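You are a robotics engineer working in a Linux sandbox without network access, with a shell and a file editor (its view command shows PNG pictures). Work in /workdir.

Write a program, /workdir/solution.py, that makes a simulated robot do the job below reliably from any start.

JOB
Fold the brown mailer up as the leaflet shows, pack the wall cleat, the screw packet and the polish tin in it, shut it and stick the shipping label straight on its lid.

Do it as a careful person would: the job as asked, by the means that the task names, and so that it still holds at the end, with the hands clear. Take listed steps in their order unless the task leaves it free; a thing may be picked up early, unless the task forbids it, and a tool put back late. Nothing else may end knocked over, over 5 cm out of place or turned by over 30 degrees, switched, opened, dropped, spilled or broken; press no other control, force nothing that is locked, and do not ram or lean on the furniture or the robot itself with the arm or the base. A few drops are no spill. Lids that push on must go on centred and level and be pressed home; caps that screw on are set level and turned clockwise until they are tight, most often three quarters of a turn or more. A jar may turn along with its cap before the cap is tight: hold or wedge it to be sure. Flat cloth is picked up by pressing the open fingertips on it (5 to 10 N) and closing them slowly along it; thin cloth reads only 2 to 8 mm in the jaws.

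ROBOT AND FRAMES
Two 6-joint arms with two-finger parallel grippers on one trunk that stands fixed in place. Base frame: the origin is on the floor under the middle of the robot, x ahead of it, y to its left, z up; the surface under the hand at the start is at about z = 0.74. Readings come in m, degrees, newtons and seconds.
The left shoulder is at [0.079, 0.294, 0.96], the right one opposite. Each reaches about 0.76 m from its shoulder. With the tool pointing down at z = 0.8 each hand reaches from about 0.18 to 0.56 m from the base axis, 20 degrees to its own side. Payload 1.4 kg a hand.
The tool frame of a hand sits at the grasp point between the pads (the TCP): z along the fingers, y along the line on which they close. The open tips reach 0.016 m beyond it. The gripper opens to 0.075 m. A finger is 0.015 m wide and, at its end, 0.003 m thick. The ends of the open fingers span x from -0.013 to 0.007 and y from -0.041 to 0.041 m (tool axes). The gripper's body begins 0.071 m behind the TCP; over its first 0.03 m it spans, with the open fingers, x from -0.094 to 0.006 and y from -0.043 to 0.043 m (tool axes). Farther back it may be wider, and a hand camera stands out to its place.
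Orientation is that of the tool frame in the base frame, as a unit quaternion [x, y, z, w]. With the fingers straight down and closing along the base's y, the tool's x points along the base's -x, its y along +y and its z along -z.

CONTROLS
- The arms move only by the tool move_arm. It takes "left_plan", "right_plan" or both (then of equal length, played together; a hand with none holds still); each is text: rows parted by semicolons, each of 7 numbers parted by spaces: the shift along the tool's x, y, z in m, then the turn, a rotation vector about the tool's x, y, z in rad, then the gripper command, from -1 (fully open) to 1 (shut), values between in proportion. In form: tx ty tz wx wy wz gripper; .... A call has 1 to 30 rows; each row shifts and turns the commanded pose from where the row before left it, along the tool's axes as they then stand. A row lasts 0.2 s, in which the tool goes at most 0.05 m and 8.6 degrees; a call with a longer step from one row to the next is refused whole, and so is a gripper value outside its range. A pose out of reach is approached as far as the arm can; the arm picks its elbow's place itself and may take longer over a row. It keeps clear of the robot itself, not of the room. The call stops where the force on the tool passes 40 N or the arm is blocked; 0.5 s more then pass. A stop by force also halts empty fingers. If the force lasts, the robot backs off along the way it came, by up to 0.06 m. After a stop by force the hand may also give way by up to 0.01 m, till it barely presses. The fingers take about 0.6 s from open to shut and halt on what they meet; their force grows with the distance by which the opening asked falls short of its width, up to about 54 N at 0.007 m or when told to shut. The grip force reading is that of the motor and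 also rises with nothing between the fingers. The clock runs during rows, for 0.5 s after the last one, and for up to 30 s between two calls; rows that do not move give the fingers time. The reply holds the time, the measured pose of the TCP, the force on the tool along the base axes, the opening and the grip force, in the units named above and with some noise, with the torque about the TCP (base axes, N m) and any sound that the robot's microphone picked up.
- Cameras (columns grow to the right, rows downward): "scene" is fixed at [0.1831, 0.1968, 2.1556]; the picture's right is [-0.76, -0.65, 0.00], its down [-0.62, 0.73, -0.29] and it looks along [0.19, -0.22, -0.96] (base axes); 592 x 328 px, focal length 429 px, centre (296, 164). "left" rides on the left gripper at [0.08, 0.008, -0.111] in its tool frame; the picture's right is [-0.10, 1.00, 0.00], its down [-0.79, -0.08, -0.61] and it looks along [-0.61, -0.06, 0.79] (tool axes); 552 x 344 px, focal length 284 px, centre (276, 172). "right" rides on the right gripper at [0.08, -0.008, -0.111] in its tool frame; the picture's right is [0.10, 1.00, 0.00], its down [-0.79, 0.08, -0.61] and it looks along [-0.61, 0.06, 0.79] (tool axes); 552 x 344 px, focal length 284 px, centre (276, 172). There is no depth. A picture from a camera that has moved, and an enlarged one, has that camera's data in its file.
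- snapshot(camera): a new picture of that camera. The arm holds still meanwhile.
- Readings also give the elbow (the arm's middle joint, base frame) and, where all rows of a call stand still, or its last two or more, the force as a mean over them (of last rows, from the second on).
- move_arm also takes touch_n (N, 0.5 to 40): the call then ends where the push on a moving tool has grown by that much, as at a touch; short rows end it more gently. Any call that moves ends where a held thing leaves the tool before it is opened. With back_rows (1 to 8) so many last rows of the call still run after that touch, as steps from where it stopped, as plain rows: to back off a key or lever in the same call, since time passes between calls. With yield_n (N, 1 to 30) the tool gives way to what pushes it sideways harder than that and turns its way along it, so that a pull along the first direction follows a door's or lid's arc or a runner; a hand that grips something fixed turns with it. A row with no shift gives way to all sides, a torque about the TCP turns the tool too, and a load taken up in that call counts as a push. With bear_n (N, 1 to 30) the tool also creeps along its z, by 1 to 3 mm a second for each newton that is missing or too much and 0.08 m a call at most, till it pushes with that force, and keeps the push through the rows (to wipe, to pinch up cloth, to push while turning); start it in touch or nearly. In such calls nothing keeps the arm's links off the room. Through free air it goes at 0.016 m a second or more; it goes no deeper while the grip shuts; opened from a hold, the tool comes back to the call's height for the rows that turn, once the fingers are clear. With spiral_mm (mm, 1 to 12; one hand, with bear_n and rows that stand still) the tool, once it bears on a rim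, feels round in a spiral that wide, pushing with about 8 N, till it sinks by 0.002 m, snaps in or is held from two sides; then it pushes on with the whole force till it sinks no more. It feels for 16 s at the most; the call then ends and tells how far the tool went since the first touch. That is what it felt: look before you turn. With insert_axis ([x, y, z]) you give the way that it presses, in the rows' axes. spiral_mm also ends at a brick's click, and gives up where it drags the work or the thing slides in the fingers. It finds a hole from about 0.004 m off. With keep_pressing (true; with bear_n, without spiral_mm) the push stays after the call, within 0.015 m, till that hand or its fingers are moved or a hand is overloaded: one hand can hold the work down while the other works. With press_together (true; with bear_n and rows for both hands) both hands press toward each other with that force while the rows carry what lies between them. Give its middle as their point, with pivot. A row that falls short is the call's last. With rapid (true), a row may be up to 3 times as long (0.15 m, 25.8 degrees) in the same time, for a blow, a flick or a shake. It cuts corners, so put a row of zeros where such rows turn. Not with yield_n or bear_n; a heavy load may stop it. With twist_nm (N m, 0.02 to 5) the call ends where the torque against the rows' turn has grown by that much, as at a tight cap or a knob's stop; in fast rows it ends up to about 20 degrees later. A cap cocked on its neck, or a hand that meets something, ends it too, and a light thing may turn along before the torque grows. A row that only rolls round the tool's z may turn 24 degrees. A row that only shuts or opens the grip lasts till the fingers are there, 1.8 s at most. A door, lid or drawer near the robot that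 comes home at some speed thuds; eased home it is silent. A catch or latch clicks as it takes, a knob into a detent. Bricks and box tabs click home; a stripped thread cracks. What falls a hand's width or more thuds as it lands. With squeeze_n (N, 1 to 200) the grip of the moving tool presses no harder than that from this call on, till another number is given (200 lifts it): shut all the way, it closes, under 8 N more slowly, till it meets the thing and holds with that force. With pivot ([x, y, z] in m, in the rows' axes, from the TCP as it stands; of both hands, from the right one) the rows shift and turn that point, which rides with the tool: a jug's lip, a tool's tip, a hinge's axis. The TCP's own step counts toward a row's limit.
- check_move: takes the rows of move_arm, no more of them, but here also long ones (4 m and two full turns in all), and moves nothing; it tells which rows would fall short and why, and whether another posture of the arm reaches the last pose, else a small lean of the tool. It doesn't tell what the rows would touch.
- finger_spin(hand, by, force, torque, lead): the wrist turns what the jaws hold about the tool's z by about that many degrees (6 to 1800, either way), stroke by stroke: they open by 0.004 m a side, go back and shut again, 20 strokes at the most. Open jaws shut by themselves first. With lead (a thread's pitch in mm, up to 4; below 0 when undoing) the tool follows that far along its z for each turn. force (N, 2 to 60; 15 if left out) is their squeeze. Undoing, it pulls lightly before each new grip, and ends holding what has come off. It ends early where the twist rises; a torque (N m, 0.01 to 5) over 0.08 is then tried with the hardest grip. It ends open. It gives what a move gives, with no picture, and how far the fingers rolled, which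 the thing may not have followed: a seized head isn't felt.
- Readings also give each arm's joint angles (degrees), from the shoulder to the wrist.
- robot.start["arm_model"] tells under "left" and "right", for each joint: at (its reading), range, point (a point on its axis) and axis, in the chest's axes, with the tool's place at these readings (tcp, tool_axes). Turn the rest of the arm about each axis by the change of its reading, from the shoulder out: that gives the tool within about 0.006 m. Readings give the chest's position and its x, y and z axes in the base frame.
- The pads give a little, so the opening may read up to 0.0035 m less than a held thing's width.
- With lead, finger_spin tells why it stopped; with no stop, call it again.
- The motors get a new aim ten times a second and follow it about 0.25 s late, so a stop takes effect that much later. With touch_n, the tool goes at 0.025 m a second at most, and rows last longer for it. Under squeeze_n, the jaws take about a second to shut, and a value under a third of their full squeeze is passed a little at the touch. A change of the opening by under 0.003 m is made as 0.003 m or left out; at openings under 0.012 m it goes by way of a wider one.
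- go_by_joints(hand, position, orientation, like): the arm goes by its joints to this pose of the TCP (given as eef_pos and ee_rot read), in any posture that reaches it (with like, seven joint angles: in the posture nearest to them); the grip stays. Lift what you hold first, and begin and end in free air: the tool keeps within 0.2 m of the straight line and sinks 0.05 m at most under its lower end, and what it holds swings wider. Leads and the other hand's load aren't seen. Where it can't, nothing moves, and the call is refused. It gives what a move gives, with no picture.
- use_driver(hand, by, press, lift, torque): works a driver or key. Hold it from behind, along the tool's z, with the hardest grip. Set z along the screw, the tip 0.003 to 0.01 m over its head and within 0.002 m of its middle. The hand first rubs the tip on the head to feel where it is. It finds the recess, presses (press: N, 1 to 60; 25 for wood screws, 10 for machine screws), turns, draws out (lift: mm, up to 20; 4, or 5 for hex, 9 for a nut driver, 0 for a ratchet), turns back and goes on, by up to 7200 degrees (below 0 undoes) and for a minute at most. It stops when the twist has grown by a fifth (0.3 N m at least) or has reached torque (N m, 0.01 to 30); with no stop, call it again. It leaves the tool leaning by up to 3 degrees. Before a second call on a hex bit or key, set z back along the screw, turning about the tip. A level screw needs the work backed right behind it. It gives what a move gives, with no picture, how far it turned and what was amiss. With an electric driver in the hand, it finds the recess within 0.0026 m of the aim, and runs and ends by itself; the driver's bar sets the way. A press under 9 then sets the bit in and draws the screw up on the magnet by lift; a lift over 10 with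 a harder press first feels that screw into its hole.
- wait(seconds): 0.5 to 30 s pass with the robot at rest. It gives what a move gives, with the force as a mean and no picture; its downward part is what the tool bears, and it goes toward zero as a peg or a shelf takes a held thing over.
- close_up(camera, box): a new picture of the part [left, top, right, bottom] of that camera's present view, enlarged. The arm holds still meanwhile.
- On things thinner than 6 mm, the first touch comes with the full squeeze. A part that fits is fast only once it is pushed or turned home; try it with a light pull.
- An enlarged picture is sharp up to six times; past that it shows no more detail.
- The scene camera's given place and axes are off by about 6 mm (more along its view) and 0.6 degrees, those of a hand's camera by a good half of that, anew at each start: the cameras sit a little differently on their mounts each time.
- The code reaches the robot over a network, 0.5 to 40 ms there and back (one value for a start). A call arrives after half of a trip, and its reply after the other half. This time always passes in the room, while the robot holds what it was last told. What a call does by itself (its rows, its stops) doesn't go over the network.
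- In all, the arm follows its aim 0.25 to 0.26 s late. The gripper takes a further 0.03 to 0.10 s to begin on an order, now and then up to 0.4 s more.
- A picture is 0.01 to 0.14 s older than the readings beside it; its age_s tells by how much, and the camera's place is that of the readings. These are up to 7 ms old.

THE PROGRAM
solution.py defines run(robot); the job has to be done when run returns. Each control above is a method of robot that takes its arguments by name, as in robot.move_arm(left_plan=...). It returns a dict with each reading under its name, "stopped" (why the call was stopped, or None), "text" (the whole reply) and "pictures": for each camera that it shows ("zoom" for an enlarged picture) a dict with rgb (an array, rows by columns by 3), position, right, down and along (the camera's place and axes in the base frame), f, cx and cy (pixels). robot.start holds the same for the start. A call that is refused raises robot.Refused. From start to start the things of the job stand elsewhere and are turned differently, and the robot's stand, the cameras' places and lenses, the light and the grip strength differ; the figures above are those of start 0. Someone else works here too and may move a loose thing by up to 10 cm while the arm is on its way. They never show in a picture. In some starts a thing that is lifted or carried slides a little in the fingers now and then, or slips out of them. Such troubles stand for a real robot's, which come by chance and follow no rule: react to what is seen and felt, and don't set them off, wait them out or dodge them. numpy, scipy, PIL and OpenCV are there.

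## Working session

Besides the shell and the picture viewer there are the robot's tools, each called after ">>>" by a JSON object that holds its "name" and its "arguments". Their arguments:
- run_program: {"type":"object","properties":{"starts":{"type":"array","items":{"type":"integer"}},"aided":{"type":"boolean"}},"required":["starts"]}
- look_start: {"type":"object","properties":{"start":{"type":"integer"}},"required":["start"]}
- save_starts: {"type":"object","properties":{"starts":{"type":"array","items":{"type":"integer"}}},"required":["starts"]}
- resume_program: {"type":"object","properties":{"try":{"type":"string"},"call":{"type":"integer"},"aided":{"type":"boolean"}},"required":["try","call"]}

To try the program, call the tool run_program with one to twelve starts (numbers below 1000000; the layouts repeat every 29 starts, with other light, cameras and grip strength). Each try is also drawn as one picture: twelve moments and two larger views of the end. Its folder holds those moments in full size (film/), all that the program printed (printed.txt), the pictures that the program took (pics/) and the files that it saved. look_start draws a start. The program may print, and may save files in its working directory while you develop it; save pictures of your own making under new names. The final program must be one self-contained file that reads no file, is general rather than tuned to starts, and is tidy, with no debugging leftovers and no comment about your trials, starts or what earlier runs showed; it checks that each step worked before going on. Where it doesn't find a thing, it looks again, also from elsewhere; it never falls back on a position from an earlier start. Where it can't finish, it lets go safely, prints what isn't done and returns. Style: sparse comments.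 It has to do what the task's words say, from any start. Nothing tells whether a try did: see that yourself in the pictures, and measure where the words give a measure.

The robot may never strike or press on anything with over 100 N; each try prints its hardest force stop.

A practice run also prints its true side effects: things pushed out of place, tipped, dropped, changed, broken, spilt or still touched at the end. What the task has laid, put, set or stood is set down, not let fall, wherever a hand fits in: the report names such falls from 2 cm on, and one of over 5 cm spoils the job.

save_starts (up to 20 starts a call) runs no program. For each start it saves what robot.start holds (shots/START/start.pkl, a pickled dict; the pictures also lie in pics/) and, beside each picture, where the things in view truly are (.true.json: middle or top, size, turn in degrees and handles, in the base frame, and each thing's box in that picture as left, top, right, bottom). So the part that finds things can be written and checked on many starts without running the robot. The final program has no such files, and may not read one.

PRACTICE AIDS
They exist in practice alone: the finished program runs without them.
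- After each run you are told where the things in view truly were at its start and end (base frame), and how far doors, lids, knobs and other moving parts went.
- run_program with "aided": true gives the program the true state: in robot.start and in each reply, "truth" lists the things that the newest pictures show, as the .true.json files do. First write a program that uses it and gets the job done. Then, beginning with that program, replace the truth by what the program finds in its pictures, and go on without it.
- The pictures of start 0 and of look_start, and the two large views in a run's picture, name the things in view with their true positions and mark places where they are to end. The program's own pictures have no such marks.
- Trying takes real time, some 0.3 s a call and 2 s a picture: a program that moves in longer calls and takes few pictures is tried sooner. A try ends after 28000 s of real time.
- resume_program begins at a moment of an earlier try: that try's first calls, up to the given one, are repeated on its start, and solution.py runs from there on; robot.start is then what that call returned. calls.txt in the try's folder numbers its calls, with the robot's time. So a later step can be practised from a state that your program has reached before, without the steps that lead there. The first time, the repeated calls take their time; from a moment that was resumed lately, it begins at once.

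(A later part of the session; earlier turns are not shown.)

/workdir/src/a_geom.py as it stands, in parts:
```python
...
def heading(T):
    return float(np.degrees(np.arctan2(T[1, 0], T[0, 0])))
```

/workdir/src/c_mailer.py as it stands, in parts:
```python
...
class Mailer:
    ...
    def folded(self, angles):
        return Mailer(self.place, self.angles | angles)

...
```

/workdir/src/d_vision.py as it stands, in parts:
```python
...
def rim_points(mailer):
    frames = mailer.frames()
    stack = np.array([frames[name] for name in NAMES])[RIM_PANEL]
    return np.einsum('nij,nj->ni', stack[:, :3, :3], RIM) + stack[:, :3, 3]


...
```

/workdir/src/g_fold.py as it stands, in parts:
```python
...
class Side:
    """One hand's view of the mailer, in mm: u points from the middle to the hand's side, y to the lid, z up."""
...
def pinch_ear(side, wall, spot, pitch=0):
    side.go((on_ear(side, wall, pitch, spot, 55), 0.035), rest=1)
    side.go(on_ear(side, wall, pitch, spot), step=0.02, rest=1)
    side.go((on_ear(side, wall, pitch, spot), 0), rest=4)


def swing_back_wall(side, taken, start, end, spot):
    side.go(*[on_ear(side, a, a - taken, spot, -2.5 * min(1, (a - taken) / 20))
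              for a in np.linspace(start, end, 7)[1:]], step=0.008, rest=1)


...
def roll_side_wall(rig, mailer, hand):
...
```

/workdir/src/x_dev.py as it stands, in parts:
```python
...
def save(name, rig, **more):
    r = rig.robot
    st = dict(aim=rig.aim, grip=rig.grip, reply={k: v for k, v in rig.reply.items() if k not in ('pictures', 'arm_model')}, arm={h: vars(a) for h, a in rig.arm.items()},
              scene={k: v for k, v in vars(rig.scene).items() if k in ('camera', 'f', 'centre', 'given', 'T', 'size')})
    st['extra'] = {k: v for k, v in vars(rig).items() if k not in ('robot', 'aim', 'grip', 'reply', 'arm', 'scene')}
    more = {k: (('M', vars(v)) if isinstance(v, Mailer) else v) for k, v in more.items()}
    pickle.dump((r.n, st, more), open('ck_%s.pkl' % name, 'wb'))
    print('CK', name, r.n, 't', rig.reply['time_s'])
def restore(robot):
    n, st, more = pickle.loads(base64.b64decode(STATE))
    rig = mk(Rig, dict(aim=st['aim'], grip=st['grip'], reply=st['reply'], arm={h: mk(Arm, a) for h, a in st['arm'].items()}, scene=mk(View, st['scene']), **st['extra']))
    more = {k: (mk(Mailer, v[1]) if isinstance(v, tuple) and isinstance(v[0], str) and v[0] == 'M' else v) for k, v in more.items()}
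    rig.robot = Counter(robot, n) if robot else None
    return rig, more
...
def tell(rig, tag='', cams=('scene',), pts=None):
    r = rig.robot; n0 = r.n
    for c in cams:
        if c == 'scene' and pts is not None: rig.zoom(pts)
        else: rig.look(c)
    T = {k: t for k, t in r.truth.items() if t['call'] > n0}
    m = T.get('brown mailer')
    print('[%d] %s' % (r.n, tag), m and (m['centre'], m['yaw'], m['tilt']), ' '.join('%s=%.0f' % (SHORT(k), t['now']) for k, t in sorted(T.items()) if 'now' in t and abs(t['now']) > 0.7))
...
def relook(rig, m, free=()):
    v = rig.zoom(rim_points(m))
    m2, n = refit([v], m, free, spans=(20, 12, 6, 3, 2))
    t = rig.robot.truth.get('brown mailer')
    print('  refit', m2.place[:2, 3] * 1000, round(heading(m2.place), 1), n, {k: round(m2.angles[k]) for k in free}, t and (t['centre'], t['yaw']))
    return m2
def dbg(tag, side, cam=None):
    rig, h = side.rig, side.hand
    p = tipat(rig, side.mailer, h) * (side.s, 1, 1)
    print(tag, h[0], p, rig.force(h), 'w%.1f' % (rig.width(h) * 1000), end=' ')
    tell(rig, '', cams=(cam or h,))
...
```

```bash
cd /workdir; cat src/d_vision.py src/e_rig.py src/f_calib.py
```

```text
# ---------------------------------------------------------------- seeing

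class View:
    """A picture with its camera's pose T (columns: right, down, along)."""

    def __init__(self, picture, camera):
        self.camera, self.rgb = camera, picture['rgb']
        self.f, self.centre = picture['f'], vec(picture['cx'], picture['cy'])
        u, _, vt = np.linalg.svd(np.c_[picture['right'], picture['down'], picture['along']])
        self.given = pose(u @ vt, picture['position'])
        self.T = self.given
        self.size = vec(*self.rgb.shape[1::-1])
        smooth = cv2.GaussianBlur(self.rgb.astype(np.float32), (0, 0), 0.7)
        self.light = smooth.mean(2)
        self.warm = (smooth[..., 0] - smooth[..., 1]) / (self.light + 10)
        self.yellow = (smooth[..., 1] - smooth[..., 2]) / (self.light + 10)

    def project(self, points, T=None):
        d = apply(inv(self.T if T is None else T), points)
        return self.centre + self.f * d[..., :2] / np.maximum(d[..., 2:], 1e-3)

    def rays(self, pixels):
        d = (np.asarray(pixels, float) - self.centre) / self.f
        return np.concatenate([d, np.ones(d.shape[:-1] + (1,))], -1) @ self.T[:3, :3].T

    def on_level(self, pixels, z):
        d = self.rays(pixels)
        return self.T[:3, 3] + d * ((z - self.T[2, 3]) / d[..., 2:])

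    def sample(self, image, pixels, outside=np.nan):
        return map_coordinates(image, [pixels[..., 1] - 0.5, pixels[..., 0] - 0.5], order=1, cval=outside)


def grid(low, high, step, z):
    x, y = np.meshgrid(np.arange(low[0], high[0], step), np.arange(low[1], high[1], step))
    return np.stack([x, y, np.full_like(x, z)], -1)


def find_blank(view):
    """Best match of the flat blank's shape to the card-coloured part of the scene: pose and score."""
    step, low = 4 * MM, vec(-0.25, -0.85)
    pixels = view.project(grid(low, (1.15, 0.75), step, TABLE))
    warm, yellow = view.sample(view.warm, pixels, 0), view.sample(view.yellow, pixels, 0)
    green = warm < -0.08
    card = (warm > 0.1) & (warm < 0.45) & (yellow > 0.1)
    evidence = (card * 1.0 - green * 1.0).astype(np.float32)
    best = (-np.inf, None)
    for yaw in range(-180, 180, 3):
        shape = np.zeros((181, 181), np.uint8)
        for panel in PANELS.values():
            corners = panel[3] @ turn(EZ, yaw)[:2, :2].T / step + 90
            cv2.fillPoly(shape, [np.round(corners * 16).astype(np.int32)], 1, shift=4)
        ring = cv2.dilate(shape, np.ones((9, 9), np.uint8)) - shape
        match = cv2.matchTemplate(evidence, shape.astype(np.float32) - ring, cv2.TM_CCORR)
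        _, score, _, spot = cv2.minMaxLoc(match)
        score /= shape.sum() + ring.sum()
        if score > best[0]:
            best = (score, on_table(*(low + (vec(*spot) + 90) * step), yaw))
    return best[1], best[0]


def rim_in_view(view, mailer, T):
    """The edge points that stand out against the background, and their outward normals."""
    frames = mailer.frames()
    stack = np.array([frames[name] for name in NAMES])[RIM_PANEL]
    points = np.einsum('nij,nj->ni', stack[:, :3, :3], RIM) + stack[:, :3, 3]
    out, up = np.einsum('nij,nj->ni', stack[:, :3, :3], RIM_OUT), stack[:, :3, 2]
    sight = T[:3, 3] - points
    lean = -np.sign((sight * out).sum(1) * (sight * up).sum(1))
    return points + up * (lean * CARD / 2)[:, None], out, up, frames


def edge_offsets(view, pixels, normals, span):
    """Along each normal, how far off the step from card colour to another lies, and its height."""
    s = np.arange(-span - 2, span + 2.01, 0.5)
    line = pixels[:, None] + s[:, None] * normals[:, None]
    warm = view.sample(view.warm, line)
    lit = view.sample(view.light, line, 0) > 0.4 * np.percentile(view.light, 75)
    drop = np.nan_to_num(warm[:, :-4] - warm[:, 4:]) * (lit[:, :-4] & lit[:, 4:] & (warm[:, :-4] < 0.5))
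    k, rows = np.clip(drop.argmax(1), 2, drop.shape[1] - 3), np.arange(len(pixels))
    near = np.stack([drop[rows, k + j] for j in range(-2, 3)], 1).clip(0) ** 2
    return s[2:-2][k] + 0.5 * (near @ np.arange(-2, 3)) / (near.sum(1) + 1e-9), drop[rows, k]


def fit_flat(views, mailer, spans, sd=(0.01, 0.05)):
    """Fits one camera's pose to the blank's outline: pose, its information matrix, points that fit."""
    T = start = views[0].T
    prior = np.diag(np.repeat(sd, 3) ** -2.0)
    flat = ~np.any([inside(panel[3], (RIM + 5 * MM * RIM_OUT)[:, :2]) for panel in PANELS.values()], 0)
    for span in spans:
        points, out, up, _ = rim_in_view(views[0], mailer, T)
        found = []
        for view in views:
            pixels = view.project(points, T)
            along = view.project(points + np.cross(up, out) * MM, T) - pixels
            normals = along[:, ::-1] * (1, -1) / (np.linalg.norm(along, axis=1)[:, None] + 1e-9)
            normals *= np.sign(((view.project(points + out * MM, T) - pixels) * normals).sum(1))[:, None]
            offset, height = edge_offsets(view, pixels, normals, span)
            ok = flat & (height > 0.1)
            found.append((view, points[ok], normals[ok], ((pixels * normals).sum(1) + offset)[ok]))

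        def misfit(T):
            return np.concatenate([(v.project(p, T) * n).sum(1) - aim for v, p, n, aim in found])

        for _ in range(4):
            r = misfit(T)
            J = np.stack([(misfit(T @ nudge(d)) - r) / 1e-5 for d in np.eye(6) * 1e-5], 1)
            w = 1 / (1 + (r / (0.15 * span)) ** 2) / (0.3 * span) ** 2
            info = J.T @ (J * w[:, None])
            T = T @ nudge(-np.linalg.solve(info + prior, J.T @ (w * r) + prior @ gap(start, T)))
    return T, info, int((np.abs(r) < 1).sum())


def fingertips(view, hand_pose):
    """Pixels of the two open fingers' points, or None where they do not stand out."""
    spots = []
    for side in (-1, 1):
        point = vec(5, side * 38.3, 16) * MM
        pixel, behind = view.project(apply(hand_pose, [point, point - EZ * 5 * MM + EY * side * MM]))
        scale = view.f / 284
        patch = pixel + grid((-16 * scale,) * 2, (16 * scale,) * 2, 0.25 * scale, 0)[..., :2]
        light = view.sample(view.light, patch, 255)
        dark, bright = np.percentile(light, 3), np.percentile(light, 60)
        if bright < 1.6 * dark + 8:
            return None
        count, labels, stats, _ = cv2.connectedComponentsWithStats((light < (dark + bright) / 2).astype(np.uint8))
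        finger = patch[labels == 1 + stats[1:, cv2.CC_STAT_AREA].argmax()]
        depth = finger @ unit(pixel - behind)
        spots.append(finger[depth > depth.max() - 1.5 * scale].mean(0))
    return np.array(spots)



def rim_points(mailer):
    frames = mailer.frames()
    stack = np.array([frames[name] for name in NAMES])[RIM_PANEL]
    return np.einsum('nij,nj->ni', stack[:, :3, :3], RIM) + stack[:, :3, 3]


def refit(views, mailer, free=(), spans=(10, 6, 3, 2), sd=(0.01, 0.05, 15)):
    """Fits the mailer's place and the free panels' angles to its outline against the table."""
    spread = np.r_[sd[0], sd[0], sd[1], [sd[2]] * len(free)]

    def varied(x):
        return Mailer(mailer.place @ nudge(vec(x[0], x[1], 0, 0, 0, x[2])),
                      mailer.angles | {name: mailer.angles[name] + d for name, d in zip(free, x[3:])})

    x = np.zeros(len(spread))
    for span in spans:
        guess, found = varied(x), []
        for view in views:
            points, out, up, frames = rim_in_view(view, guess, view.T)
            pixels = view.project(points)
            along = view.project(points + np.cross(up, out) * MM) - pixels
            normals = along[:, ::-1] * (1, -1) / (np.linalg.norm(along, axis=1)[:, None] + 1e-9)
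            normals *= np.sign(((view.project(points + out * MM) - pixels) * normals).sum(1))[:, None]
            offset, height = edge_offsets(view, pixels, normals, span)
            eye = view.T[:3, 3]
            behind = view.on_level(pixels + normals * 4, TABLE - 5 * MM)
            ok = (height > 0.1) & ~guess.hidden(eye, behind, frames)
            found.append((view, ok, (points - rim_points(guess))[ok], normals[ok],
                          ((pixels * normals).sum(1) + offset)[ok]))

        def misfit(x):
            rim = rim_points(varied(x))
            return np.concatenate([(v.project(rim[ok] + d) * n).sum(1) - aim for v, ok, d, n, aim in found])

        for _ in range(3):
            r = misfit(x)
            J = np.stack([(misfit(x + d) - r) / 1e-3 for d in np.diag(spread) * 1e-3], 1)
            w = 1 / (1 + (r / (0.15 * span)) ** 2) / (0.3 * span) ** 2
            x = x - spread * np.linalg.solve(J.T @ (J * w[:, None]) + np.eye(len(x)), J.T @ (w * r) + x / spread)
    return varied(x), int((np.abs(r) < 1).sum())

# ---------------------------------------------------------------- moving

DOWN = axes(-EZ, -EX)


def grip_for(width):
    return float(np.clip(1 - 2 * width / JAW, -1, 1))


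class Rig:
    """The robot in calibrated coordinates."""

    def __init__(self, robot):
        self.robot, self.reply = robot, robot.start
        self.arm = {hand: Arm(hand, robot.start) for hand in HANDS}
        self.aim = {hand: self.read(hand) for hand in HANDS}
        self.grip = dict.fromkeys(HANDS, -1.0)
        self.scene = View(robot.start['pictures']['scene'], 'scene')
        for hand in HANDS:
            self.arm[hand].camera = inv(self.read(hand)) @ View(robot.start['pictures'][hand], hand).given

    def read(self, hand):
        return pose(Rotation.from_quat(self.reply[hand + '_ee_rot']).as_matrix(), self.reply[hand + '_eef_pos'])

    def where(self, hand):
        return self.arm[hand].to_true(self.read(hand))

    def goal(self, hand):
        return self.arm[hand].to_true(self.aim[hand])

    def force(self, hand):
        return np.array(self.reply.get(hand + '_mean force', self.reply[hand + '_contact_force']))

    def width(self, hand):
        return self.reply[hand + '_grip_width']

    def move(self, paths, step=0.04, swing=7.5, rest=0, **options):
        """Plays lists of poses, or of (pose, jaw width), one list for each hand."""
        tracks = {hand: [] for hand in paths}
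        last = {hand: self.goal(hand) for hand in paths}
        for k in range(max(map(len, paths.values()))):
            legs, count = {}, 1
            for hand, path in paths.items():
                target = path[min(k, len(path) - 1)]
                if isinstance(target, tuple):
                    target, self.grip[hand] = target[0], grip_for(target[1])
                d = gap(last[hand], target)
                count = max(count, int(np.ceil(max(norm(d[:3]) / step, np.degrees(norm(d[3:])) / swing) - 1e-3)))
                legs[hand] = target
            for hand, target in legs.items():
                tracks[hand] += [(self.arm[hand].to_read(blend(last[hand], target, (i + 1) / count)), self.grip[hand])
                                 for i in range(count)]
                last[hand] = target
        for track in tracks.values():
            track += track[-1:] * rest
        self.play(tracks, **options)

    def play(self, tracks, **options):
        while any(tracks.values()):
            plans = {}
            for hand, track in tracks.items():
                rows = []
                for target, grip in track[:30]:
                    d = gap(self.aim[hand], target)
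                    d *= min(1, 0.0495 / (norm(d[:3]) + 1e-9), 0.149 / (norm(d[3:]) + 1e-9))
                    rows.append(' '.join(f'{v:.6f}' for v in (*d, grip)))
                    self.aim[hand] = self.aim[hand] @ nudge(d)
                plans[hand + '_plan'] = ';'.join(rows)
                del track[:30]
            self.reply = self.robot.move_arm(**plans, **options)
            text = self.reply['text']
            if self.reply['stopped'] or 'out of reach' in text:
                for hand in tracks:
                    self.aim[hand] = self.read(hand)
                raise Trouble(self.reply['stopped'] or text[text.index('out of reach'):].split('\n')[0])

    def go(self, hand, *path, **options):
        self.move({hand: list(path)}, **options)

    def look(self, camera, box=None):
        if box is None:
            view = View(self.robot.snapshot(camera=camera)['pictures'][camera], camera)
        else:
            view = View(self.robot.close_up(camera=camera, box=[int(v) for v in box])['pictures']['zoom'], camera)
        if camera == 'scene':
            view.T = self.scene.T
        else:
            arm = self.arm[camera]
            view.read = view.given @ inv(arm.camera)
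            view.hand = arm.to_true(view.read)
            view.T = view.hand @ arm.camera @ arm.mount
        return view

    def zoom(self, points, margin=0.02):
        """An enlarged picture of the scene camera that holds these points."""
        pixels = self.scene.project(points)
        pad = margin * self.scene.f / norm(np.mean(points, 0) - self.scene.T[:3, 3])
        size = self.scene.size
        half = size / 2 * np.clip(((np.ptp(pixels, axis=0) + 2 * pad) / size).max(), 1 / 6, 1)
        middle = np.clip((pixels.min(0) + pixels.max(0)) / 2, half, size - half)
        return self.look('scene', np.r_[middle - half, middle + half])


# ---------------------------------------------------------------- calibration

def parked(hand):
    return tool(turn(EZ, SIDE[hand] * 5) @ DOWN, (0.27, SIDE[hand] * 0.32, 0.96))


def weigh(info, floor):
    """Whitening matrix for a pose measured with this information and some play."""
    covariance = np.linalg.inv(info + np.eye(6) * 1e-3) + np.diag(np.square(floor))
    return np.linalg.cholesky(np.linalg.inv(covariance)).T


def survey(rig):
    """Finds the blank; returns it with the scene camera's pose relative to it."""
    view = rig.look('scene')
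    place, score = find_blank(view)
    if score < 0.4:
        raise Trouble('the flat mailer is not to be seen')
    mailer = Mailer(place)
    close = rig.zoom(apply(place, RIM))
    close.T = view.T = fit_flat([view], mailer, (5, 3, 2))[0]
    T, info, _ = fit_flat([close], mailer, (6, 3, 2, 2))
    return mailer, inv(place) @ T, info


def sight_poses(hand, centre):
    s = SIDE[hand]
    for x, y, z, yaw, out, lean in ((0.00, 0.12, 0.15, 0, 0, 0), (0.00, 0.13, 0.07, -60, 0, -20),
                                    (0.06, 0.04, 0.10, -90, 25, 0), (-0.03, 0.02, 0.08, -40, 10, 25),
                                    (0.04, -0.03, 0.12, -45, 40, 0), (0.12, 0.10, 0.08, -10, 30, -20),
                                    (0.02, 0.10, 0.09, 35, 10, 0), (0.00, 0.06, 0.17, -20, 15, 10)):
        R = turn(EZ, s * yaw) @ turn(EY, -out) @ turn(EX, s * lean) @ DOWN
        yield tool(R, (centre[0] + x, centre[1] + s * y, TABLE + z))


def calibrate(rig):
    """Fits joint offsets and camera mounts to pictures of the flat blank."""
    rig.move({hand: [(parked(hand), JAW)] for hand in HANDS})
    mailer, scene, scene_info = survey(rig)
    centre = np.clip(mailer.at(0, 60)[:2] - (0.05, 0), (0.33, -0.06), (0.38, 0.06))
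    shots, tips = [], {hand: [] for hand in HANDS}
    for hand in HANDS:
        arm = rig.arm[hand]
        for target in sight_poses(hand, centre):
            if arm.room(target) < 4:
                continue
            rig.go(hand, target, rest=2)
            view = rig.look(hand)
            T, info, count = fit_flat([view], mailer, (30, 20, 12, 6, 3, 2))
            spots = fingertips(view, view.hand)
            if spots is not None:
                tips[hand].append((spots - view.centre) / view.f)
            if count > 50:
                shots.append((arm, arm.inverse(view.read)[0], inv(mailer.place) @ T,
                              weigh(info, [1.2 * MM] * 3 + [0.005] * 3)))
        rig.go(hand, parked(hand))
    scene_weight = weigh(scene_info, [0.2 * MM] * 3 + [0.0002] * 3)
    spread = np.r_[np.tile([0.03] * 6 + [0.003] * 3 + [0.005] * 3 + [0.002], 2), [0.006] * 3 + [0.008] * 3, [0.05] * 3]

    def take(x):
        for hand, part in zip(HANDS, (x[:13], x[13:26])):
            arm = rig.arm[hand]
            arm.offset, arm.mount, arm.lift = part[:6].copy(), nudge(part[6:12]), part[12]
        rig.scene.T = rig.scene.given @ nudge(x[26:32])
        return mailer.place @ nudge(vec(x[32], x[33], 0, 0, 0, x[34]))

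    def misfit(x):
        place = take(x)
        r = [x / spread, scene_weight @ gap(place @ scene, rig.scene.T)]
        for arm, q, seen, weight in shots:
            camera = shifted(arm.forward(q + arm.offset), EZ * arm.lift) @ arm.camera @ arm.mount
            r.append(weight @ gap(place @ seen, camera))
        for hand in HANDS:
            arm = rig.arm[hand]
            d = apply(inv(arm.camera @ arm.mount), vec((5.5, -38.3, 15.5), (5.5, 38.3, 15.5)) * MM)
            r.append(((d[:, :2] / d[:, 2:] - np.median(tips[hand], 0)) / 0.001).ravel())
        return np.concatenate(r)

    fit = least_squares(misfit, np.zeros(35), x_scale=spread, loss='soft_l1', f_scale=2)
    mailer.place = take(fit.x)
    print('calib', len(shots), np.sqrt(np.mean(fit.fun ** 2)), np.degrees(fit.x[:6]), np.degrees(fit.x[13:19]), fit.x[6:9] * 1000, fit.x[19:22] * 1000, fit.x[[12, 25]] * 1000, mailer.place[:3, 3] * 1000, heading(mailer.place), [np.std(tips[h], 0).max() * 284 for h in HANDS])
    return mailer
```

```bash
cd /workdir; cat src/g_fold.py src/x_dev.py src/x1.py tools/build.py
```

```text
# ---------------------------------------------------------------- folding

BELOW = -4


class Side:
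    """One hand's view of the mailer, in mm: u points from the middle to the hand's side, y to the lid, z up."""

    def __init__(self, rig, mailer, hand):
        self.rig, self.mailer, self.hand, self.s = rig, mailer, hand, -SIDE[hand]

    def at(self, u, y, z, panel='floor'):
        return self.mailer.at(self.s * u, y, z, panel)

    def facing(self, inward=0, away=0, yaw=0):
        """Hand axes: the fingers point inward and away by these angles; at yaw 0 they close along u."""
        R = turn(EY, self.s * inward) @ turn(EX, away) @ turn(EZ, self.s * yaw) @ axes(-EZ, -EY)
        return self.mailer.place[:3, :3] @ R

    def tip(self, R, u, y, z, out=0):
        """The pose with the fingertips' middle, or the point out mm toward the outer finger, at a place."""
        return tool(R, self.at(u, y, z), TIP + EY * SIDE[self.hand] * out * MM)

    def go(self, *path, **options):
        self.rig.go(self.hand, *path, **options)


def hold_down(side, R, u, y, jaw=0, force=16):
    rig, hand = side.rig, side.hand
    side.go((side.tip(R, u, y, 40), jaw), rest=1)
    T = side.tip(R, u, y, 2)
    side.go(T, step=0.012, rest=1)
    asked = force - 5
    for _ in range(3):
        side.go(rig.arm[hand].pushing(T, -EZ * asked), step=0.004, rest=2)
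        missing = force + 2 - rig.force(hand)[2]
        if abs(missing) < 3:
            break
        asked += 0.7 * missing
    dbg('held', side)


class Flap:
    """A panel that lies flat, worked by one hand's outer finger. r is measured outward from its hinge."""

    def __init__(self, side, hinge, out, length):
        self.side, self.hinge, self.out, self.length = side, vec(*hinge), vec(*out), length

    def finger(self, r, z, lean, jaw, push=(0, 0)):
        side = self.side
        if self.out[0]:
            R, offset = side.facing(lean), jaw / 2
        else:
            R, offset = side.facing(10, lean, 88), -jaw / 2
        T = side.tip(R, *(self.hinge + r * self.out), z, offset)
        force = side.mailer.way(*(-push[0] * self.out * (side.s, 1)), push[1])
        return side.rig.arm[side.hand].pushing(T, force), jaw * MM

    def catch(self):
        """Lifts the free edge with the finger's pad, far enough for it to stay off the table."""
        side, rig, L = self.side, self.side.rig, self.length
        side.go(self.finger(L + 7, 40, 12, 60), rest=1)
        side.go(self.finger(L + 7, -9, 12, 60), step=0.012, rest=1)
        low = (rig.where(side.hand) - rig.goal(side.hand))[2, 3] / MM - 11
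        dbg('down %.1f' % low, side)
        side.go(*[self.finger(L * cosd(a), L * sind(a) + low, 12, np.interp(a, (30, 60), (60, 36)),
                              (np.interp(a, (0, 50), (8, 4)), 0)) for a in range(0, 71, 10)], step=0.006)
        dbg('lifted', side)
        side.go(self.finger(L - 5, L - 5, 12, 50), self.finger(L + 12, 45, 12, 60), self.finger(L + 8, 4, 12, 60),
                step=0.015, rest=1)
        dbg('out', side)

    def sweep(self, start, end, grasp=15):
        """Carries the lifted edge on round the hinge."""
        path = []
        for a in np.linspace(start, end, 13):
            lean, jaw = np.interp(a, (20, 80), (12, 36)), np.interp(a, (30, 70), (60, 34))
            slope = max(a, 90 - lean)
            r, z = self.length * vec(cosd(a), sind(a)) - grasp * vec(cosd(slope), sind(slope))
            down = max(a - 80, 0)
            path.append(self.finger(r, max(z, 4), lean, jaw, 4 * vec(cosd(down), -sind(down))))
        self.side.go(*path, step=0.008, rest=1)
        dbg('swept', self.side)

    def flatten(self):
        r = 22 - self.length
        self.side.go(self.finger(r, 16, 36, 34, (1, -5)), self.finger(r, 9, 36, 34, (0, -12)), step=0.008, rest=2)
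        dbg('flat', self.side)
        self.side.go(self.finger(r + 3, 22, 36, 34))

    def leave(self):
        r = 22 - self.length
        self.side.go(self.finger(r + 20, 55, 36, 34), self.finger(r + 55, 90, 25, 34), step=0.02)
        dbg('free', self.side)


def withdraw(rig, *hands):
    rig.move({hand: [shifted(rig.goal(hand), EZ * 0.07), parked(hand)] for hand in hands})


def crease_back_ear(rig, mailer, hand):
    side, other = Side(rig, mailer, hand), Side(rig, mailer, OTHER[hand])
    hold_down(other, other.facing(8, 5), 42, 96)
    ear = Flap(side, (100.4, 96), (1, 0), 61)
    ear.catch()
    ear.sweep(20, 140)
    ear.flatten()
    ear.leave()
    withdraw(rig, *HANDS)


def on_ear(side, wall, pitch, spot, dz=0):
    """The pose that holds the standing back ear at a spot (mm along the wall, mm off it)."""
    y, z = turn(EZ, wall)[:2, :2] @ spot
    return side.tip(side.facing(0, pitch), 100, 65.6 + y, 1.5 + z + dz)


def pinch_ear(side, wall, spot, pitch=0):
    side.go((on_ear(side, wall, pitch, spot, 55), 0.035), rest=1)
    side.go(on_ear(side, wall, pitch, spot), step=0.02, rest=1)
    side.go((on_ear(side, wall, pitch, spot), 0), rest=4)


def swing_back_wall(side, taken, start, end, spot):
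    side.go(*[on_ear(side, a, a - taken, spot, -2.5 * min(1, (a - taken) / 20))
              for a in np.linspace(start, end, 7)[1:]], step=0.008, rest=1)


def let_go(side, jaw=0.025, back=0.07):
    T = side.rig.goal(side.hand)
    side.go((T, jaw), rest=2)
    side.go(shifted(T, -T[:3, 2] * back), step=0.025)


def crease_front_wall(rig, mailer):
    side, other = Side(rig, mailer, 'right'), Side(rig, mailer, 'left')
    hold_down(other, other.facing(14, -10, 78), 35, 38, force=21)
    wall = Flap(side, (28, -65.6), (0, -1), 68.7)
    wall.catch()
    wall.sweep(20, 145)
    wall.leave()
    withdraw(rig, *HANDS)


def crease_front_ear(rig, mailer, hand):
    side, other = Side(rig, mailer, hand), Side(rig, mailer, OTHER[hand])
    hold_down(other, other.facing(), 42, 5, jaw=0.05)
    frame = mailer.frames()['front']
    R = frame[:3, :3] @ turn(EZ, side.s * 20) @ axes(EY, side.s * EX)

    def jaws(u, far, near, y=-103, push=(0, 0)):
        T = tool(R, side.at(u, y, (far + near) / 2, 'front'))
        return rig.arm[hand].pushing(T, frame[:3, :3] @ vec(side.s * push[0], 0, push[1])), (far - near) * MM

    side.go(jaws(150, -22, -42, -150), rest=1)
    side.go(jaws(150, -22, -42), step=0.02, rest=1)
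    dbg('behind', side)
    side.go(jaws(151, 12, -20, push=(0, 2)), jaws(139, 28, -18, push=(-1.5, 1)), jaws(120, 38, -14, push=(-2.5, 0)), step=0.008, rest=1)
    dbg('90', side)
    side.go(jaws(100, 38, -8, push=(-2.5, 0)), jaws(82, 28, -6, push=(-1.5, 0)), jaws(72, 20, -6), step=0.008, rest=1)
    dbg('150', side)
    side.go(jaws(72, 4, 4), rest=5, squeeze_n=18)
    dbg('shut', side)
    side.go(jaws(72, 30, -8), rest=2, squeeze_n=200)
    side.go(jaws(80, 36, -10, -125), jaws(100, 40, -10, -160), step=0.015)
    dbg('free', side)
    withdraw(rig, *HANDS)


def roll_side_wall(rig, mailer, hand):
    side = Side(rig, mailer, hand)
    inner = Flap(side, (176, -5), (1, 0), 70.4)
    inner.catch()

    def far(u, z, lean, away, jaw=0, push=(0, 0)):
        T = side.tip(side.facing(lean, away), u, -8, z, -jaw / 2)
        return rig.arm[hand].pushing(T, mailer.way(side.s * push[0], 0, push[1])), jaw * MM

    def spot(outer, inner, d=50):
        half = (outer + inner) / 2
        return (vec(103.3, 1.5) + 69.1 * vec(cosd(outer), sind(outer)) + 6.7 * vec(cosd(half), sind(half))
                + d * vec(cosd(inner), sind(inner)) + 4 * vec(sind(inner), -cosd(inner)))

    side.go(far(265, 25, 32, 10), far(255, 6, 32, 10), step=0.015, rest=1)
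    dbg('under', side)
    side.go(far(243, 7, 32, 10, push=(-2, 0)), far(222, 30, 32, 12, push=(-2, 0)), far(*spot(35, 68), 32, 16, push=(-2, 1)), step=0.008, rest=1)
    dbg('35', side)
    side.go(far(*spot(55, 88), 32, 20, push=(-2, 0)), far(*spot(75, 108), 28, 25, push=(-2, 0)), far(*spot(92, 128), 20, 27, push=(-2, 0)), step=0.008, rest=1)
    dbg('90', side)
    side.go(far(*spot(90, 150), 10, 27, push=(-2, -2)), far(*spot(90, 168), -3, 27, push=(-2, -3)), step=0.008, rest=1)
    dbg('168', side)
    side.go(*[far(*spot(90, 168), -3, 27, jaw, push=(-2, -3)) for jaw in (15, 30, 45, 60, 72)], step=0.008, rest=1)
    dbg('open', side)
    side.go(*[far(*spot(90, a), 0, 27, jaw, push=4 * vec(-sind(a), cosd(a))) for a, jaw in ((190, 72), (210, 66), (228, 56))], step=0.008, rest=1)
    dbg('228', side)
    side.go(far(75, 20, 0, 27, 42), far(88, 14, 0, 27, 22), step=0.008, rest=1)
    dbg('250', side)
    side.go(far(100, 14, 0, 27, 0), rest=5)
    dbg('shut', side)
    side.go(far(85, 14, 0, 27, 30), rest=2)
    dbg('open', side)
    let_go(side, 0.03, 0.08)

# ---- dev harness
import pickle, base64, traceback
np.set_printoptions(precision=1, suppress=True, linewidth=200)
class Counter:
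    def __init__(s, robot, n=0): s._r = robot; s.n = n; s.start = robot.start; s.Refused = robot.Refused; s.truth = {}; s.views = []
    def __getattr__(s, name):
        f = getattr(s._r, name)
        def g(**kw):
            s.n += 1
            r = f(**kw)
            for t in r.get('truth', []) or []:
                s.truth[t['name']] = t; t['call'] = s.n
            for l in r['text'].split('\n'):
                if any(w in l for w in ('sound', 'click', 'thud', 'heard', 'crack')): print('  [%d] %s' % (s.n, l))
            return r
        return g
def save(name, rig, **more):
    r = rig.robot
    st = dict(aim=rig.aim, grip=rig.grip, reply={k: v for k, v in rig.reply.items() if k not in ('pictures', 'arm_model')}, arm={h: vars(a) for h, a in rig.arm.items()},
              scene={k: v for k, v in vars(rig.scene).items() if k in ('camera', 'f', 'centre', 'given', 'T', 'size')})
    st['extra'] = {k: v for k, v in vars(rig).items() if k not in ('robot', 'aim', 'grip', 'reply', 'arm', 'scene')}
    more = {k: (('M', vars(v)) if isinstance(v, Mailer) else v) for k, v in more.items()}
    pickle.dump((r.n, st, more), open('ck_%s.pkl' % name, 'wb'))
    print('CK', name, r.n, 't', rig.reply['time_s'])
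def restore(robot):
    n, st, more = pickle.loads(base64.b64decode(STATE))
    rig = mk(Rig, dict(aim=st['aim'], grip=st['grip'], reply=st['reply'], arm={h: mk(Arm, a) for h, a in st['arm'].items()}, scene=mk(View, st['scene']), **st['extra']))
    more = {k: (mk(Mailer, v[1]) if isinstance(v, tuple) and isinstance(v[0], str) and v[0] == 'M' else v) for k, v in more.items()}
    rig.robot = Counter(robot, n) if robot else None
    return rig, more
def mk(c, d):
    o = c.__new__(c); vars(o).update(d); return o
SHORT = lambda n: n.replace('brown mailer ', '').replace('left ', 'L').replace('right ', 'R').replace(' wall', '').replace('wall ', '').replace('lid wing', 'wing').replace(' flap', '')
def tell(rig, tag='', cams=('scene',), pts=None):
    r = rig.robot; n0 = r.n
    for c in cams:
        if c == 'scene' and pts is not None: rig.zoom(pts)
        else: rig.look(c)
    T = {k: t for k, t in r.truth.items() if t['call'] > n0}
    m = T.get('brown mailer')
    print('[%d] %s' % (r.n, tag), m and (m['centre'], m['yaw'], m['tilt']), ' '.join('%s=%.0f' % (SHORT(k), t['now']) for k, t in sorted(T.items()) if 'now' in t and abs(t['now']) > 0.7))
def tipat(rig, m, h, point=TIP):
    return apply(inv(m.place), apply(rig.where(h), point)) * 1000
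def relook(rig, m, free=()):
    v = rig.zoom(rim_points(m))
    m2, n = refit([v], m, free, spans=(20, 12, 6, 3, 2))
    t = rig.robot.truth.get('brown mailer')
    print('  refit', m2.place[:2, 3] * 1000, round(heading(m2.place), 1), n, {k: round(m2.angles[k]) for k in free}, t and (t['centre'], t['yaw']))
    return m2
def dbg(tag, side, cam=None):
    rig, h = side.rig, side.hand
    p = tipat(rig, side.mailer, h) * (side.s, 1, 1)
    print(tag, h[0], p, rig.force(h), 'w%.1f' % (rig.width(h) * 1000), end=' ')
    tell(rig, '', cams=(cam or h,))
LOG=[]
_play=Rig.play
def _logged(self,tracks,**o):
    try: _play(self,tracks,**o)
    finally:
        LOG.append((self.robot.n,{h:self.aim[h].copy() for h in HANDS},{k:v for k,v in self.reply.items() if k not in('pictures','arm_model','truth')},o))
        pickle.dump(LOG,open('log.pkl','wb'))
Rig.play=_logged
def pitch(s):
    z=s.mailer.place[:3,:3].T@s.rig.where(s.hand)[:3,2]
    return np.degrees(np.arctan2(z[1],-z[2]))
def run(robot):
    rig,st=restore(robot); m=st['m']
    crease_front_wall(rig,m)
    m=relook(rig,m.folded({'front':72}),['back','front'])
    save('front',rig,m=m)
    for h in HANDS:
        crease_front_ear(rig,m,h)
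        m=relook(rig,m.folded({h+' front ear':92}),['front',h+' front ear'])
    tell(rig,'',pts=rim_points(m))
    save('fears',rig,m=m)
import sys,glob,base64,os
os.chdir('/workdir')
src=''.join(open(f).read() for f in sorted(glob.glob('src/[a-w]_*.py')))+open('src/x_dev.py').read()
if len(sys.argv)>2:
    b=open(sys.argv[2],'rb').read(); src+='STATE=%r\n'%base64.b64encode(b).decode()
    import pickletools
    for op,arg,_ in pickletools.genops(b):
        if op.name.startswith('BININT'): print('resume call',arg); break
src+=open(sys.argv[1]).read()
compile(src,'solution.py','exec'); open('solution.py','w').write(src)
```

```bash
cd /workdir; cat tools/lib.py tools/log.py tools/mont.py
```

```text
import glob,pickle,json,sys,os
sys.path.insert(0,'/workdir/tools')
for _f in sorted(glob.glob('/workdir/src/[a-w]_*.py'))+['/workdir/src/x_dev.py']:
    exec(compile(open(_f).read(),_f,'exec'))
from mont import mont
def shot(n): return pickle.load(open('/workdir/shots/%d/start.pkl'%n,'rb'))
def truth(n): return {t['name']:t for t in json.load(open(sorted(glob.glob('/workdir/shots/%d/pics/*scene*.true.json'%n))[0]))['things']}
def loadck(f):
    global STATE
    STATE=base64.b64encode(open(f,'rb').read()); return restore(None)
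def loadpic(f):
    j=json.load(open(f.replace('.png','.json'))); j['rgb']=cv2.imread(f)[...,::-1].copy(); return j

# ---- offline collision model
def _seg(a,b,n): return np.linspace(np.array(a,float),np.array(b,float),n)
def _finger():
    P=[]
    for z in list(np.arange(16,-20,-4.0))+list(np.arange(-20,-65,-7.0)):
        xm=np.interp(-z,[-16,-8,0,12,24,35,42,49,54,64],[-6,-12,-22,-34,-46,-58,-68,-82,-94,-94]); t=np.interp(-z,[-16,55],[2.5,20])
        for x in np.linspace(xm,6,max(2,int((6-xm)/10)+1)):
            P+= [(x,0,z),(x,t,z)]
    return np.array(P)
FING=_finger()
BODY=np.array([(x,y,z) for x in np.linspace(-94,6,8) for y in np.linspace(-45,45,7) for z in (-64,-80,-95)]
  +[(-44+30*cosd(a),30*sind(a),z) for a in range(0,360,30) for z in (-105,-125,-145)]
  +[(80+a,b,-111+c) for a in (-15,15) for b in (-21,0,21) for c in (-15,15)]+[(x,y,-111) for x in range(-10,80,12) for y in (-6,6)],float)
def hand_pts(T,w,fingers=True):
    F=[FING*(1,s,1)+(0,s*w*500,0) for s in (-1,1)]
    if fingers=='only': return apply(T,np.vstack(F)*MM)
    if not fingers: F=[f[f[:,2]<-20] for f in F]
    return apply(T,np.vstack(F+[BODY])*MM)
def arm_balls(arm,T):
    q,_=arm.inverse(arm.to_read(T)); _,(s,e,p,w),R4=arm.chain(q)
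    C=np.vstack([_seg(e,p,7),_seg(p,w,3),w+R4[:,2]*0.04,w-R4[:,2]*0.03]); return C,np.r_[[0.035]*7,[0.036]*3,0.033,0.033]
def poly_dist(o,p):
    a,b=o,np.roll(o,-1,0); d=b-a
    t=np.clip(((p[:,None]-a)*d).sum(-1)/(d*d).sum(-1),0,1)
    return np.linalg.norm(p[:,None]-a-t[...,None]*d,axis=-1).min(1)*~inside(o,p)
def panel_gaps(m,P,r=0,names=None):
    fr=m.frames(); out={}
    for n in names or NAMES:
        q=apply(inv(fr[n]),P); out[n]=float((np.hypot(poly_dist(PANELS[n][3],q[:,:2]),q[:,2]-CARD/2)-CARD/2-r).min())*1000
    return out
def body_gap(P,r=0): return float((np.maximum(P[:,0]-0.162,P[:,2]-0.862)-r).min())*1000
def report(arm,T,w,m=None,skip=(),fingers=True):
    H=hand_pts(T,w,fingers); C,r=arm_balls(arm,T)
    o=dict(room=arm.room(arm.to_read(T)),table=min((hand_pts(T,w,False)[:,2]-TABLE).min(),(C[:,2]-r-TABLE).min())*1000,body=min(body_gap(H),body_gap(C[5:],r[5:])))
    if m is not None:
        names=[n for n in NAMES if n not in skip]
        g=panel_gaps(m,H,names=names); g2=panel_gaps(m,C,r,names=names); g={k:min(g[k],g2[k]) for k in g}
        k=min(g,key=g.get); o[k]=g[k]
    return o
def fmt(o): return ' '.join('%s=%.0f'%kv for kv in o.items())
def arms_gap(arms,Ts,ws):
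    S=[]
    for h in HANDS:
        H=hand_pts(Ts[h],ws[h]); C,r=arm_balls(arms[h],Ts[h]); S.append((np.vstack([H,C]),np.r_[np.zeros(len(H)),r]))
    from scipy.spatial.distance import cdist
    return float((cdist(S[0][0],S[1][0])-S[0][1][:,None]-S[1][1]).min())*1000
def draw(m,hands,eye,at,arms=None,f=700,size=(460,360),label=''):
    """hands: list of (hand,T,w); eye, at in mailer mm"""
    eye,at=m.at(*eye),m.at(*at); z=unit(at-eye); x=unit(np.cross(z,EZ if abs(z[2])<0.99 else m.way(0,1))); C=inv(pose(np.c_[x,np.cross(z,x),z],eye))
    im=np.full((size[1],size[0],3),(90,120,80),np.uint8); zb=np.full(im.shape[:2],0.0)
    U,V=np.meshgrid((np.arange(size[0])-size[0]/2)/f,(np.arange(size[1])-size[1]/2)/f)
    def face(P,col):
        q=apply(C,P); n=np.cross(q[1]-q[0],q[2]-q[0])
        for k in range(3,len(q)):
            if norm(n)<1e-9: n=np.cross(q[1]-q[0],q[k]-q[0])
        if norm(n)<1e-12 or q[:,2].min()<0.02: return
        n=unit(n); px=np.round((q[:,:2]/q[:,2:]*f+np.array(size)/2)*16).astype(np.int32)
        mk=np.zeros(im.shape[:2],np.uint8); cv2.fillPoly(mk,[px],1,shift=4); cv2.polylines(mk,[px],True,2,shift=4)
        iz=(n[0]*U+n[1]*V+n[2])/(n@q[0]+1e-12); iz=np.clip(iz,1/q[:,2].max(),1/q[:,2].min()); ok=(mk>0)&(iz>zb-1e-4); zb[ok]=iz[ok]
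        im[ok]=np.array(col)*(0.6+0.4*abs(n@unit((0.3,-0.5,-0.8)))); im[ok&(mk==2)]=np.array(col)*0.45
    def prism(T,A,B,col):
        A,B=apply(T,np.array(A,float)),apply(T,np.array(B,float)); face(A,col); face(B,col)
        for i in range(len(A)): face(np.array([A[i-1],A[i],B[i]]),col); face(np.array([A[i-1],B[i],B[i-1]]),col)
    def box(T,lo,hi,col): prism(T,*[[vec(x,y,z)*MM for x,y in ((lo[0],lo[1]),(hi[0],lo[1]),(hi[0],hi[1]),(lo[0],hi[1]))] for z in (lo[2],hi[2])],col)
    for n,T in m.frames().items():
        o=PANELS[n][3]
        for zz,col in ((0,(110,150,200)),(CARD,(130,190,235))): face(apply(T,np.c_[o,np.full(len(o),zz)]),col)
    for h,T,w in hands:
        col=(200,120,120) if h=='left' else (120,120,210)
        ol=[(6,16),(-6,16),(-22,0),(-58,-35),(-94,-54),(-94,-64),(6,-64)]
        for s in (-1,1): prism(T,[vec(x,s*w*500,z)*MM for x,z in ol],[vec(x,s*(w*500+2.5+(16-z)*17.5/71),z)*MM for x,z in ol],col)
        box(T,(-94,-45,-95),(6,45,-64),col); box(T,(-70,-26,-190),(-18,26,-95),col); box(T,(66,-14,-125),(94,14,-97),(60,60,60)); box(T,(-18,-4,-115),(66,4,-107),(60,60,60))
    cv2.putText(im,label,(3,size[1]-5),cv2.FONT_HERSHEY_SIMPLEX,0.4,(255,255,255),1)
    return im
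ARMS={h:Arm(h,shot(16)) for h in HANDS}

class Dry(Rig):
    """offline rig: prints least room and gaps per call"""
    def __init__(s,m=None,skip=(),quiet=False):
        s.arm={h:Arm(h,shot(16)) for h in HANDS}; s.aim={h:parked(h) for h in HANDS}; s.grip=dict.fromkeys(HANDS,-1.0); s.m=m; s.skip=skip; s.n=0; s.worst={}; s.quiet=quiet; s.shots=[]
    def read(s,h): return s.aim[h]
    def force(s,h): return vec(0,0,18)
    def width(s,h): return (1-s.grip[h])/2*JAW
    def play(s,tracks,**o):
        W={}
        for k in range(max(map(len,tracks.values()))):
            ws={h:s.width(h) for h in HANDS}
            for h,t in tracks.items():
                s.aim[h]=t[k][0]; ws[h]=(1-t[k][1])/2*JAW
            r={}
            for h in tracks:
                r.update({h[0]+':'+a:b for a,b in report(s.arm[h],s.aim[h],ws[h],s.m,s.skip,fingers=False).items()})
            r['arms']=arms_gap(s.arm,s.aim,ws)
            for a,b in r.items(): W[a]=min(W.get(a,1e9),b); s.worst[a]=min(s.worst.get(a,1e9),b)
        s.n+=1; s.shots.append([(h,s.aim[h].copy(),s.width(h)) for h in HANDS])
        bad={a:b for a,b in W.items() if b<(8 if 'room' in a else 20)}
        if bad and not s.quiet: print(' ',s.n,fmt(bad))
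def dbg(*a,**k): pass
exec(open('/workdir/tools/lib.py').read())
# usage: log.py run ck hand [from] [to] : commanded and reached tip (mailer mm), force
rig,st=loadck(sys.argv[2]); m=st['m']; L=pickle.load(open(sys.argv[1]+'/log.pkl','rb')); h=sys.argv[3]
lo,hi=(int(a) for a in (sys.argv[4:6] or (0,9999)))
for n,aim,r,o in L:
    if not lo<=n<=hi: continue
    rig.reply=r; rig.aim=aim
    c=apply(inv(m.place),apply(rig.goal(h),TIP))*1000; p=tipat(rig,m,h)
    arm=rig.arm[h]
    print(n,c,p-c,m.place[:3,:3].T@rig.force(h),'w%.1f'%(rig.width(h)*1000),np.degrees(arm.inverse(rig.read(h))[0]-arm.inverse(aim[h])[0]))
import sys,cv2,numpy as np
def mont(files,cols,out,scale=1,labels=None):
    ims=[cv2.imread(f) if isinstance(f,str) else f for f in files]
    ims=[cv2.resize(i,None,fx=scale,fy=scale,interpolation=cv2.INTER_CUBIC if scale>1 else cv2.INTER_AREA) for i in ims]
    h=max(i.shape[0] for i in ims); w=max(i.shape[1] for i in ims)
    rows=(len(ims)+cols-1)//cols
    M=np.zeros((rows*h,cols*w,3),np.uint8)
    for k,i in enumerate(ims):
        r,c=divmod(k,cols)
        M[r*h:r*h+i.shape[0],c*w:c*w+i.shape[1]]=i
        lab=labels[k] if labels else (files[k].replace('/pics','').replace('.png','')[-24:] if isinstance(files[k],str) else str(k))
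        cv2.putText(M,lab,(c*w+3,r*h+12),cv2.FONT_HERSHEY_SIMPLEX,0.4,(0,255,255),1)
    cv2.imwrite(out,M)
if __name__=='__main__':
    mont(sys.argv[4:],int(sys.argv[2]),sys.argv[1],float(sys.argv[3]))
```

View /workdir/start0/pics/000_scene.png

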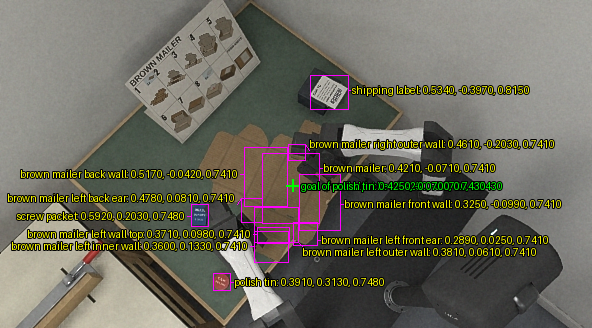

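```bash
cd /workdir; ls v | head -80; ls runs/033_start16; ls runs/033_start16/pics | tail -5
```

```text
a.png
b.png
calls.txt
ck_fears.pkl
ck_front.pkl
film
film.png
log.pkl
pics
printed.txt
solution.py
161_right.png
163_zoom.json
163_zoom.png
164_zoom.json
164_zoom.png
```

View /workdir/runs/033_start16/pics/164_zoom.png

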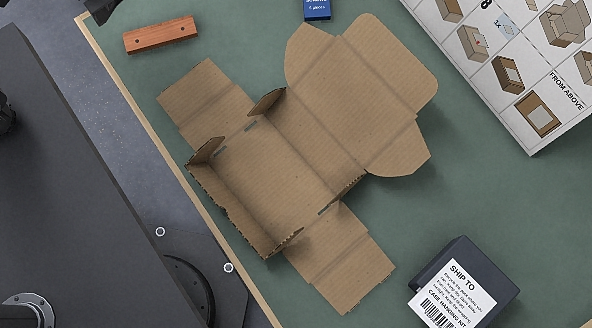

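```bash
cd /workdir; cat > src/x1.py <<'E'
def run(robot):
    rig,st=restore(robot); m=st['m']
    print(m.place[:3,3],heading(m.place),m.angles)
    s=Side(rig,m,'right')
    pinch_ear(s,36,(26,43),-10)
    dbg('pinched',s)
    swing_back_wall(s,46,36,94,(26,43))
    dbg('up',s)
    m=relook(rig,m.folded({'back':92}),['back','front'])
    save('up',rig,m=m)
    roll_side_wall(rig,m,'left')
    tell(rig,'',pts=rim_points(m))
    save('G',rig,m=m)
E
python3 tools/build.py src/x1.py runs/033_start16/ck_fears.pkl
```

```text
resume call 133
```

>>> {"name": "resume_program", "arguments": {"try": "033_start16", "call": 133, "aided": true}}

```text
start 16: the program crashed; ended at 203 s after 1 calls; force stops 0; side effects: none; picture: runs/034_start16/film.png
truly, at the start (base frame, m): brown mailer middle [0.359, -0.008, 0.741], turned -86.0 degrees; wall cleat middle [0.361, 0.336, 0.748], turned 73.0 degrees; brown mailer inside top [0.363, -0.008, 0.743], turned -86.0 degrees; screw packet middle [0.631, 0.23, 0.748], turned -30.0 degrees; polish tin middle [0.496, 0.379, 0.748], turned -11.0 degrees; shipping label middle [0.49, -0.328, 0.815], turned -81.0 degrees; brown mailer left inner wall middle [0.345, 0.204, 0.741], turned to 0.0 degrees (shut 90.0, open 0.0); brown mailer left wall top middle [0.347, 0.167, 0.741], turned to 0.0 degrees (shut 90.0, open 0.0); brown mailer left outer wall middle [0.35, 0.129, 0.741], turned to 0.0 degrees (shut 90.0, open 0.0); brown mailer left front ear middle [0.252, 0.114, 0.741], turned to -0.0 degrees (shut 90.0, open 0.0); brown mailer left back ear middle [0.449, 0.128, 0.741], turned to 0.0 degrees (shut 90.0, open 0.0); brown mailer right inner wall middle [0.373, -0.221, 0.741], turned to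 0.0 degrees (shut 90.0, open 0.0); label feeder middle [0.522, -0.323, 0.777], turned -81.0 degrees; brown mailer left lid wing middle [0.55, 0.123, 0.741], turned to 0.0 degrees (shut 90.0, open 0.0); brown mailer front wall middle [0.26, -0.015, 0.741], turned to 0.0 degrees (shut 90.0, open 0.0); brown mailer right wall top middle [0.371, -0.184, 0.741], turned to 0.0 degrees (shut 90.0, open 0.0)
truly, at the end (base frame, m): brown mailer middle [0.377, -0.001, 0.741], turned -83.0 degrees; wall cleat middle [0.361, 0.336, 0.748], turned 73.0 degrees; brown mailer inside top [0.381, -0.001, 0.743], turned -83.0 degrees; screw packet middle [0.631, 0.23, 0.748], turned -30.0 degrees; polish tin middle [0.496, 0.379, 0.748], turned -11.0 degrees; shipping label middle [0.49, -0.328, 0.815], turned -81.0 degrees; brown mailer right back ear middle [0.463, -0.092, 0.785], turned to 90.3 degrees (shut 90.0, open 0.0); brown mailer right front ear middle [0.333, -0.107, 0.785], turned to 89.8 degrees (shut 90.0, open 0.0); brown mailer right outer wall middle [0.393, -0.138, 0.742], turned to 0.0 degrees (shut 90.0, open 0.0); brown mailer right lid wing middle [0.564, -0.099, 0.819], turned to 0.1 degrees (shut 90.0, open 0.0); brown mailer right wall top middle [0.397, -0.176, 0.742], turned to -0.0 degrees (shut 90.0, open 0.0); brown mailer right inner wall middle [0.401, -0.213, 0.742], turned to -0.0 degrees (shut 90.0, open 0.0); brown mailer back wall middle [0.47, 0.009, 0.762], turned to 35.7 degrees (shut 90.0, open 0.0); brown mailer lid middle [0.55, 0.019, 0.819], turned to -0.2 degrees (shut 90.0, open 0.0); brown mailer front wall middle [0.295, -0.011, 0.771], turned to 60.9 degrees (shut 90.0, open 0.0); brown mailer tuck flap middle [0.626, 0.027,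 0.874], turned to -0.0 degrees (shut 90.0, open 0.0)
truly, parts that move: brown mailer left inner wall turns from 90 (shut) to 0 (open) degrees: 0 at the start, 0 to 0 on the way, -0 at the end; brown mailer left wall top turns from 90 (shut) to 0 (open) degrees: 0 at the start, 0 to 0 on the way, -0 at the end; brown mailer left outer wall turns from 90 (shut) to 0 (open) degrees: 0 at the start, 0 to 0.5 on the way, 0 at the end; brown mailer left front ear turns from 90 (shut) to 0 (open) degrees: -0 at the start, -7.1 to 172 on the way, 88.3 at the end; brown mailer left back ear turns from 90 (shut) to 0 (open) degrees: 0 at the start, 0 to 89.4 on the way, 89.4 at the end; brown mailer right inner wall turns from 90 (shut) to 0 (open) degrees: 0 at the start, 0 to 0 on the way, -0 at the end; brown mailer left lid wing turns from 90 (shut) to 0 (open) degrees: 0 at the start, 0 to 0.1 on the way, 0.1 at the end; brown mailer front wall turns from 90 (shut) to 0 (open) degrees: 0 at the start, 0 to 138.9 on the way, 60.9 at the end
[0.4 0.  0.7] -82.28379927727455 {'floor': 0.0, 'front': np.float64(61.0338506286187), 'back': np.float64(36.48137493206904), 'lid': np.float64(-0.10503232558472946), 'tuck': 0.0, 'left outer': 0.0, 'right outer': 0.0, 'left top': 0.0, 'right top': 0.0, 'left inner': 0.0, 'right inner': 0.0, 'left back ear': np.float64(92.75047147181675), 'right back ear': np.float64(97.48129386039744), 'left front ear': np.float64(93.68724801392979), 'right front ear': np.float64(91.99999999988083), 'left wing': 0.0, 'right wing': 0.0}
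Traceback (most recent call last):
  File "solution.py", line 937, in run
    pinch_ear(s,36,(26,43),-10)
    ~~~~~~~~~^^^^^^^^^^^^^^^^^^
  File "solution.py", line 782, in pinch_ear
    side.go((on_ear(side, wall, pitch, spot, 55), 0.035), rest=1)
    ~~~~~~~^^^^^^^^^^^^^^^^^^^^^^^^^^^^^^^^^^^^^^^^^^^^^^^^^^^^^^
  File "solution.py", line 688, in go
    self.rig.go(self.hand, *path, **options)
    ~~~~~~~~~~~^^^^^^^^^^^^^^^^^^^^^^^^^^^^^
  File "solution.py", line 553, in go
    self.move({hand: list(path)}, **options)
    ~~~~~~~~~^^^^^^^^^^^^^^^^^^^^^^^^^^^^^^^
  File "solution.py", line 531, in move
    self.play(tracks, **options)
    ~~~~~~~~~^^^^^^^^^^^^^^^^^^^
  File "solution.py", line 924, in _logged
    try: _play(self,tracks,**o)
         ~~~~~^^^^^^^^^^^^^^^^^
  File "solution.py", line 550, in play
    raise Trouble(self.reply['stopped'] or text[text.index('out of reach'):].split('\n')[0])
<run_path>.Trouble: out of reach, approached as far as the arm can: row 8 (row 8: joint 4 at its end (1 is at the shoulder); short by 0.026 m and 2.0 degrees)
```

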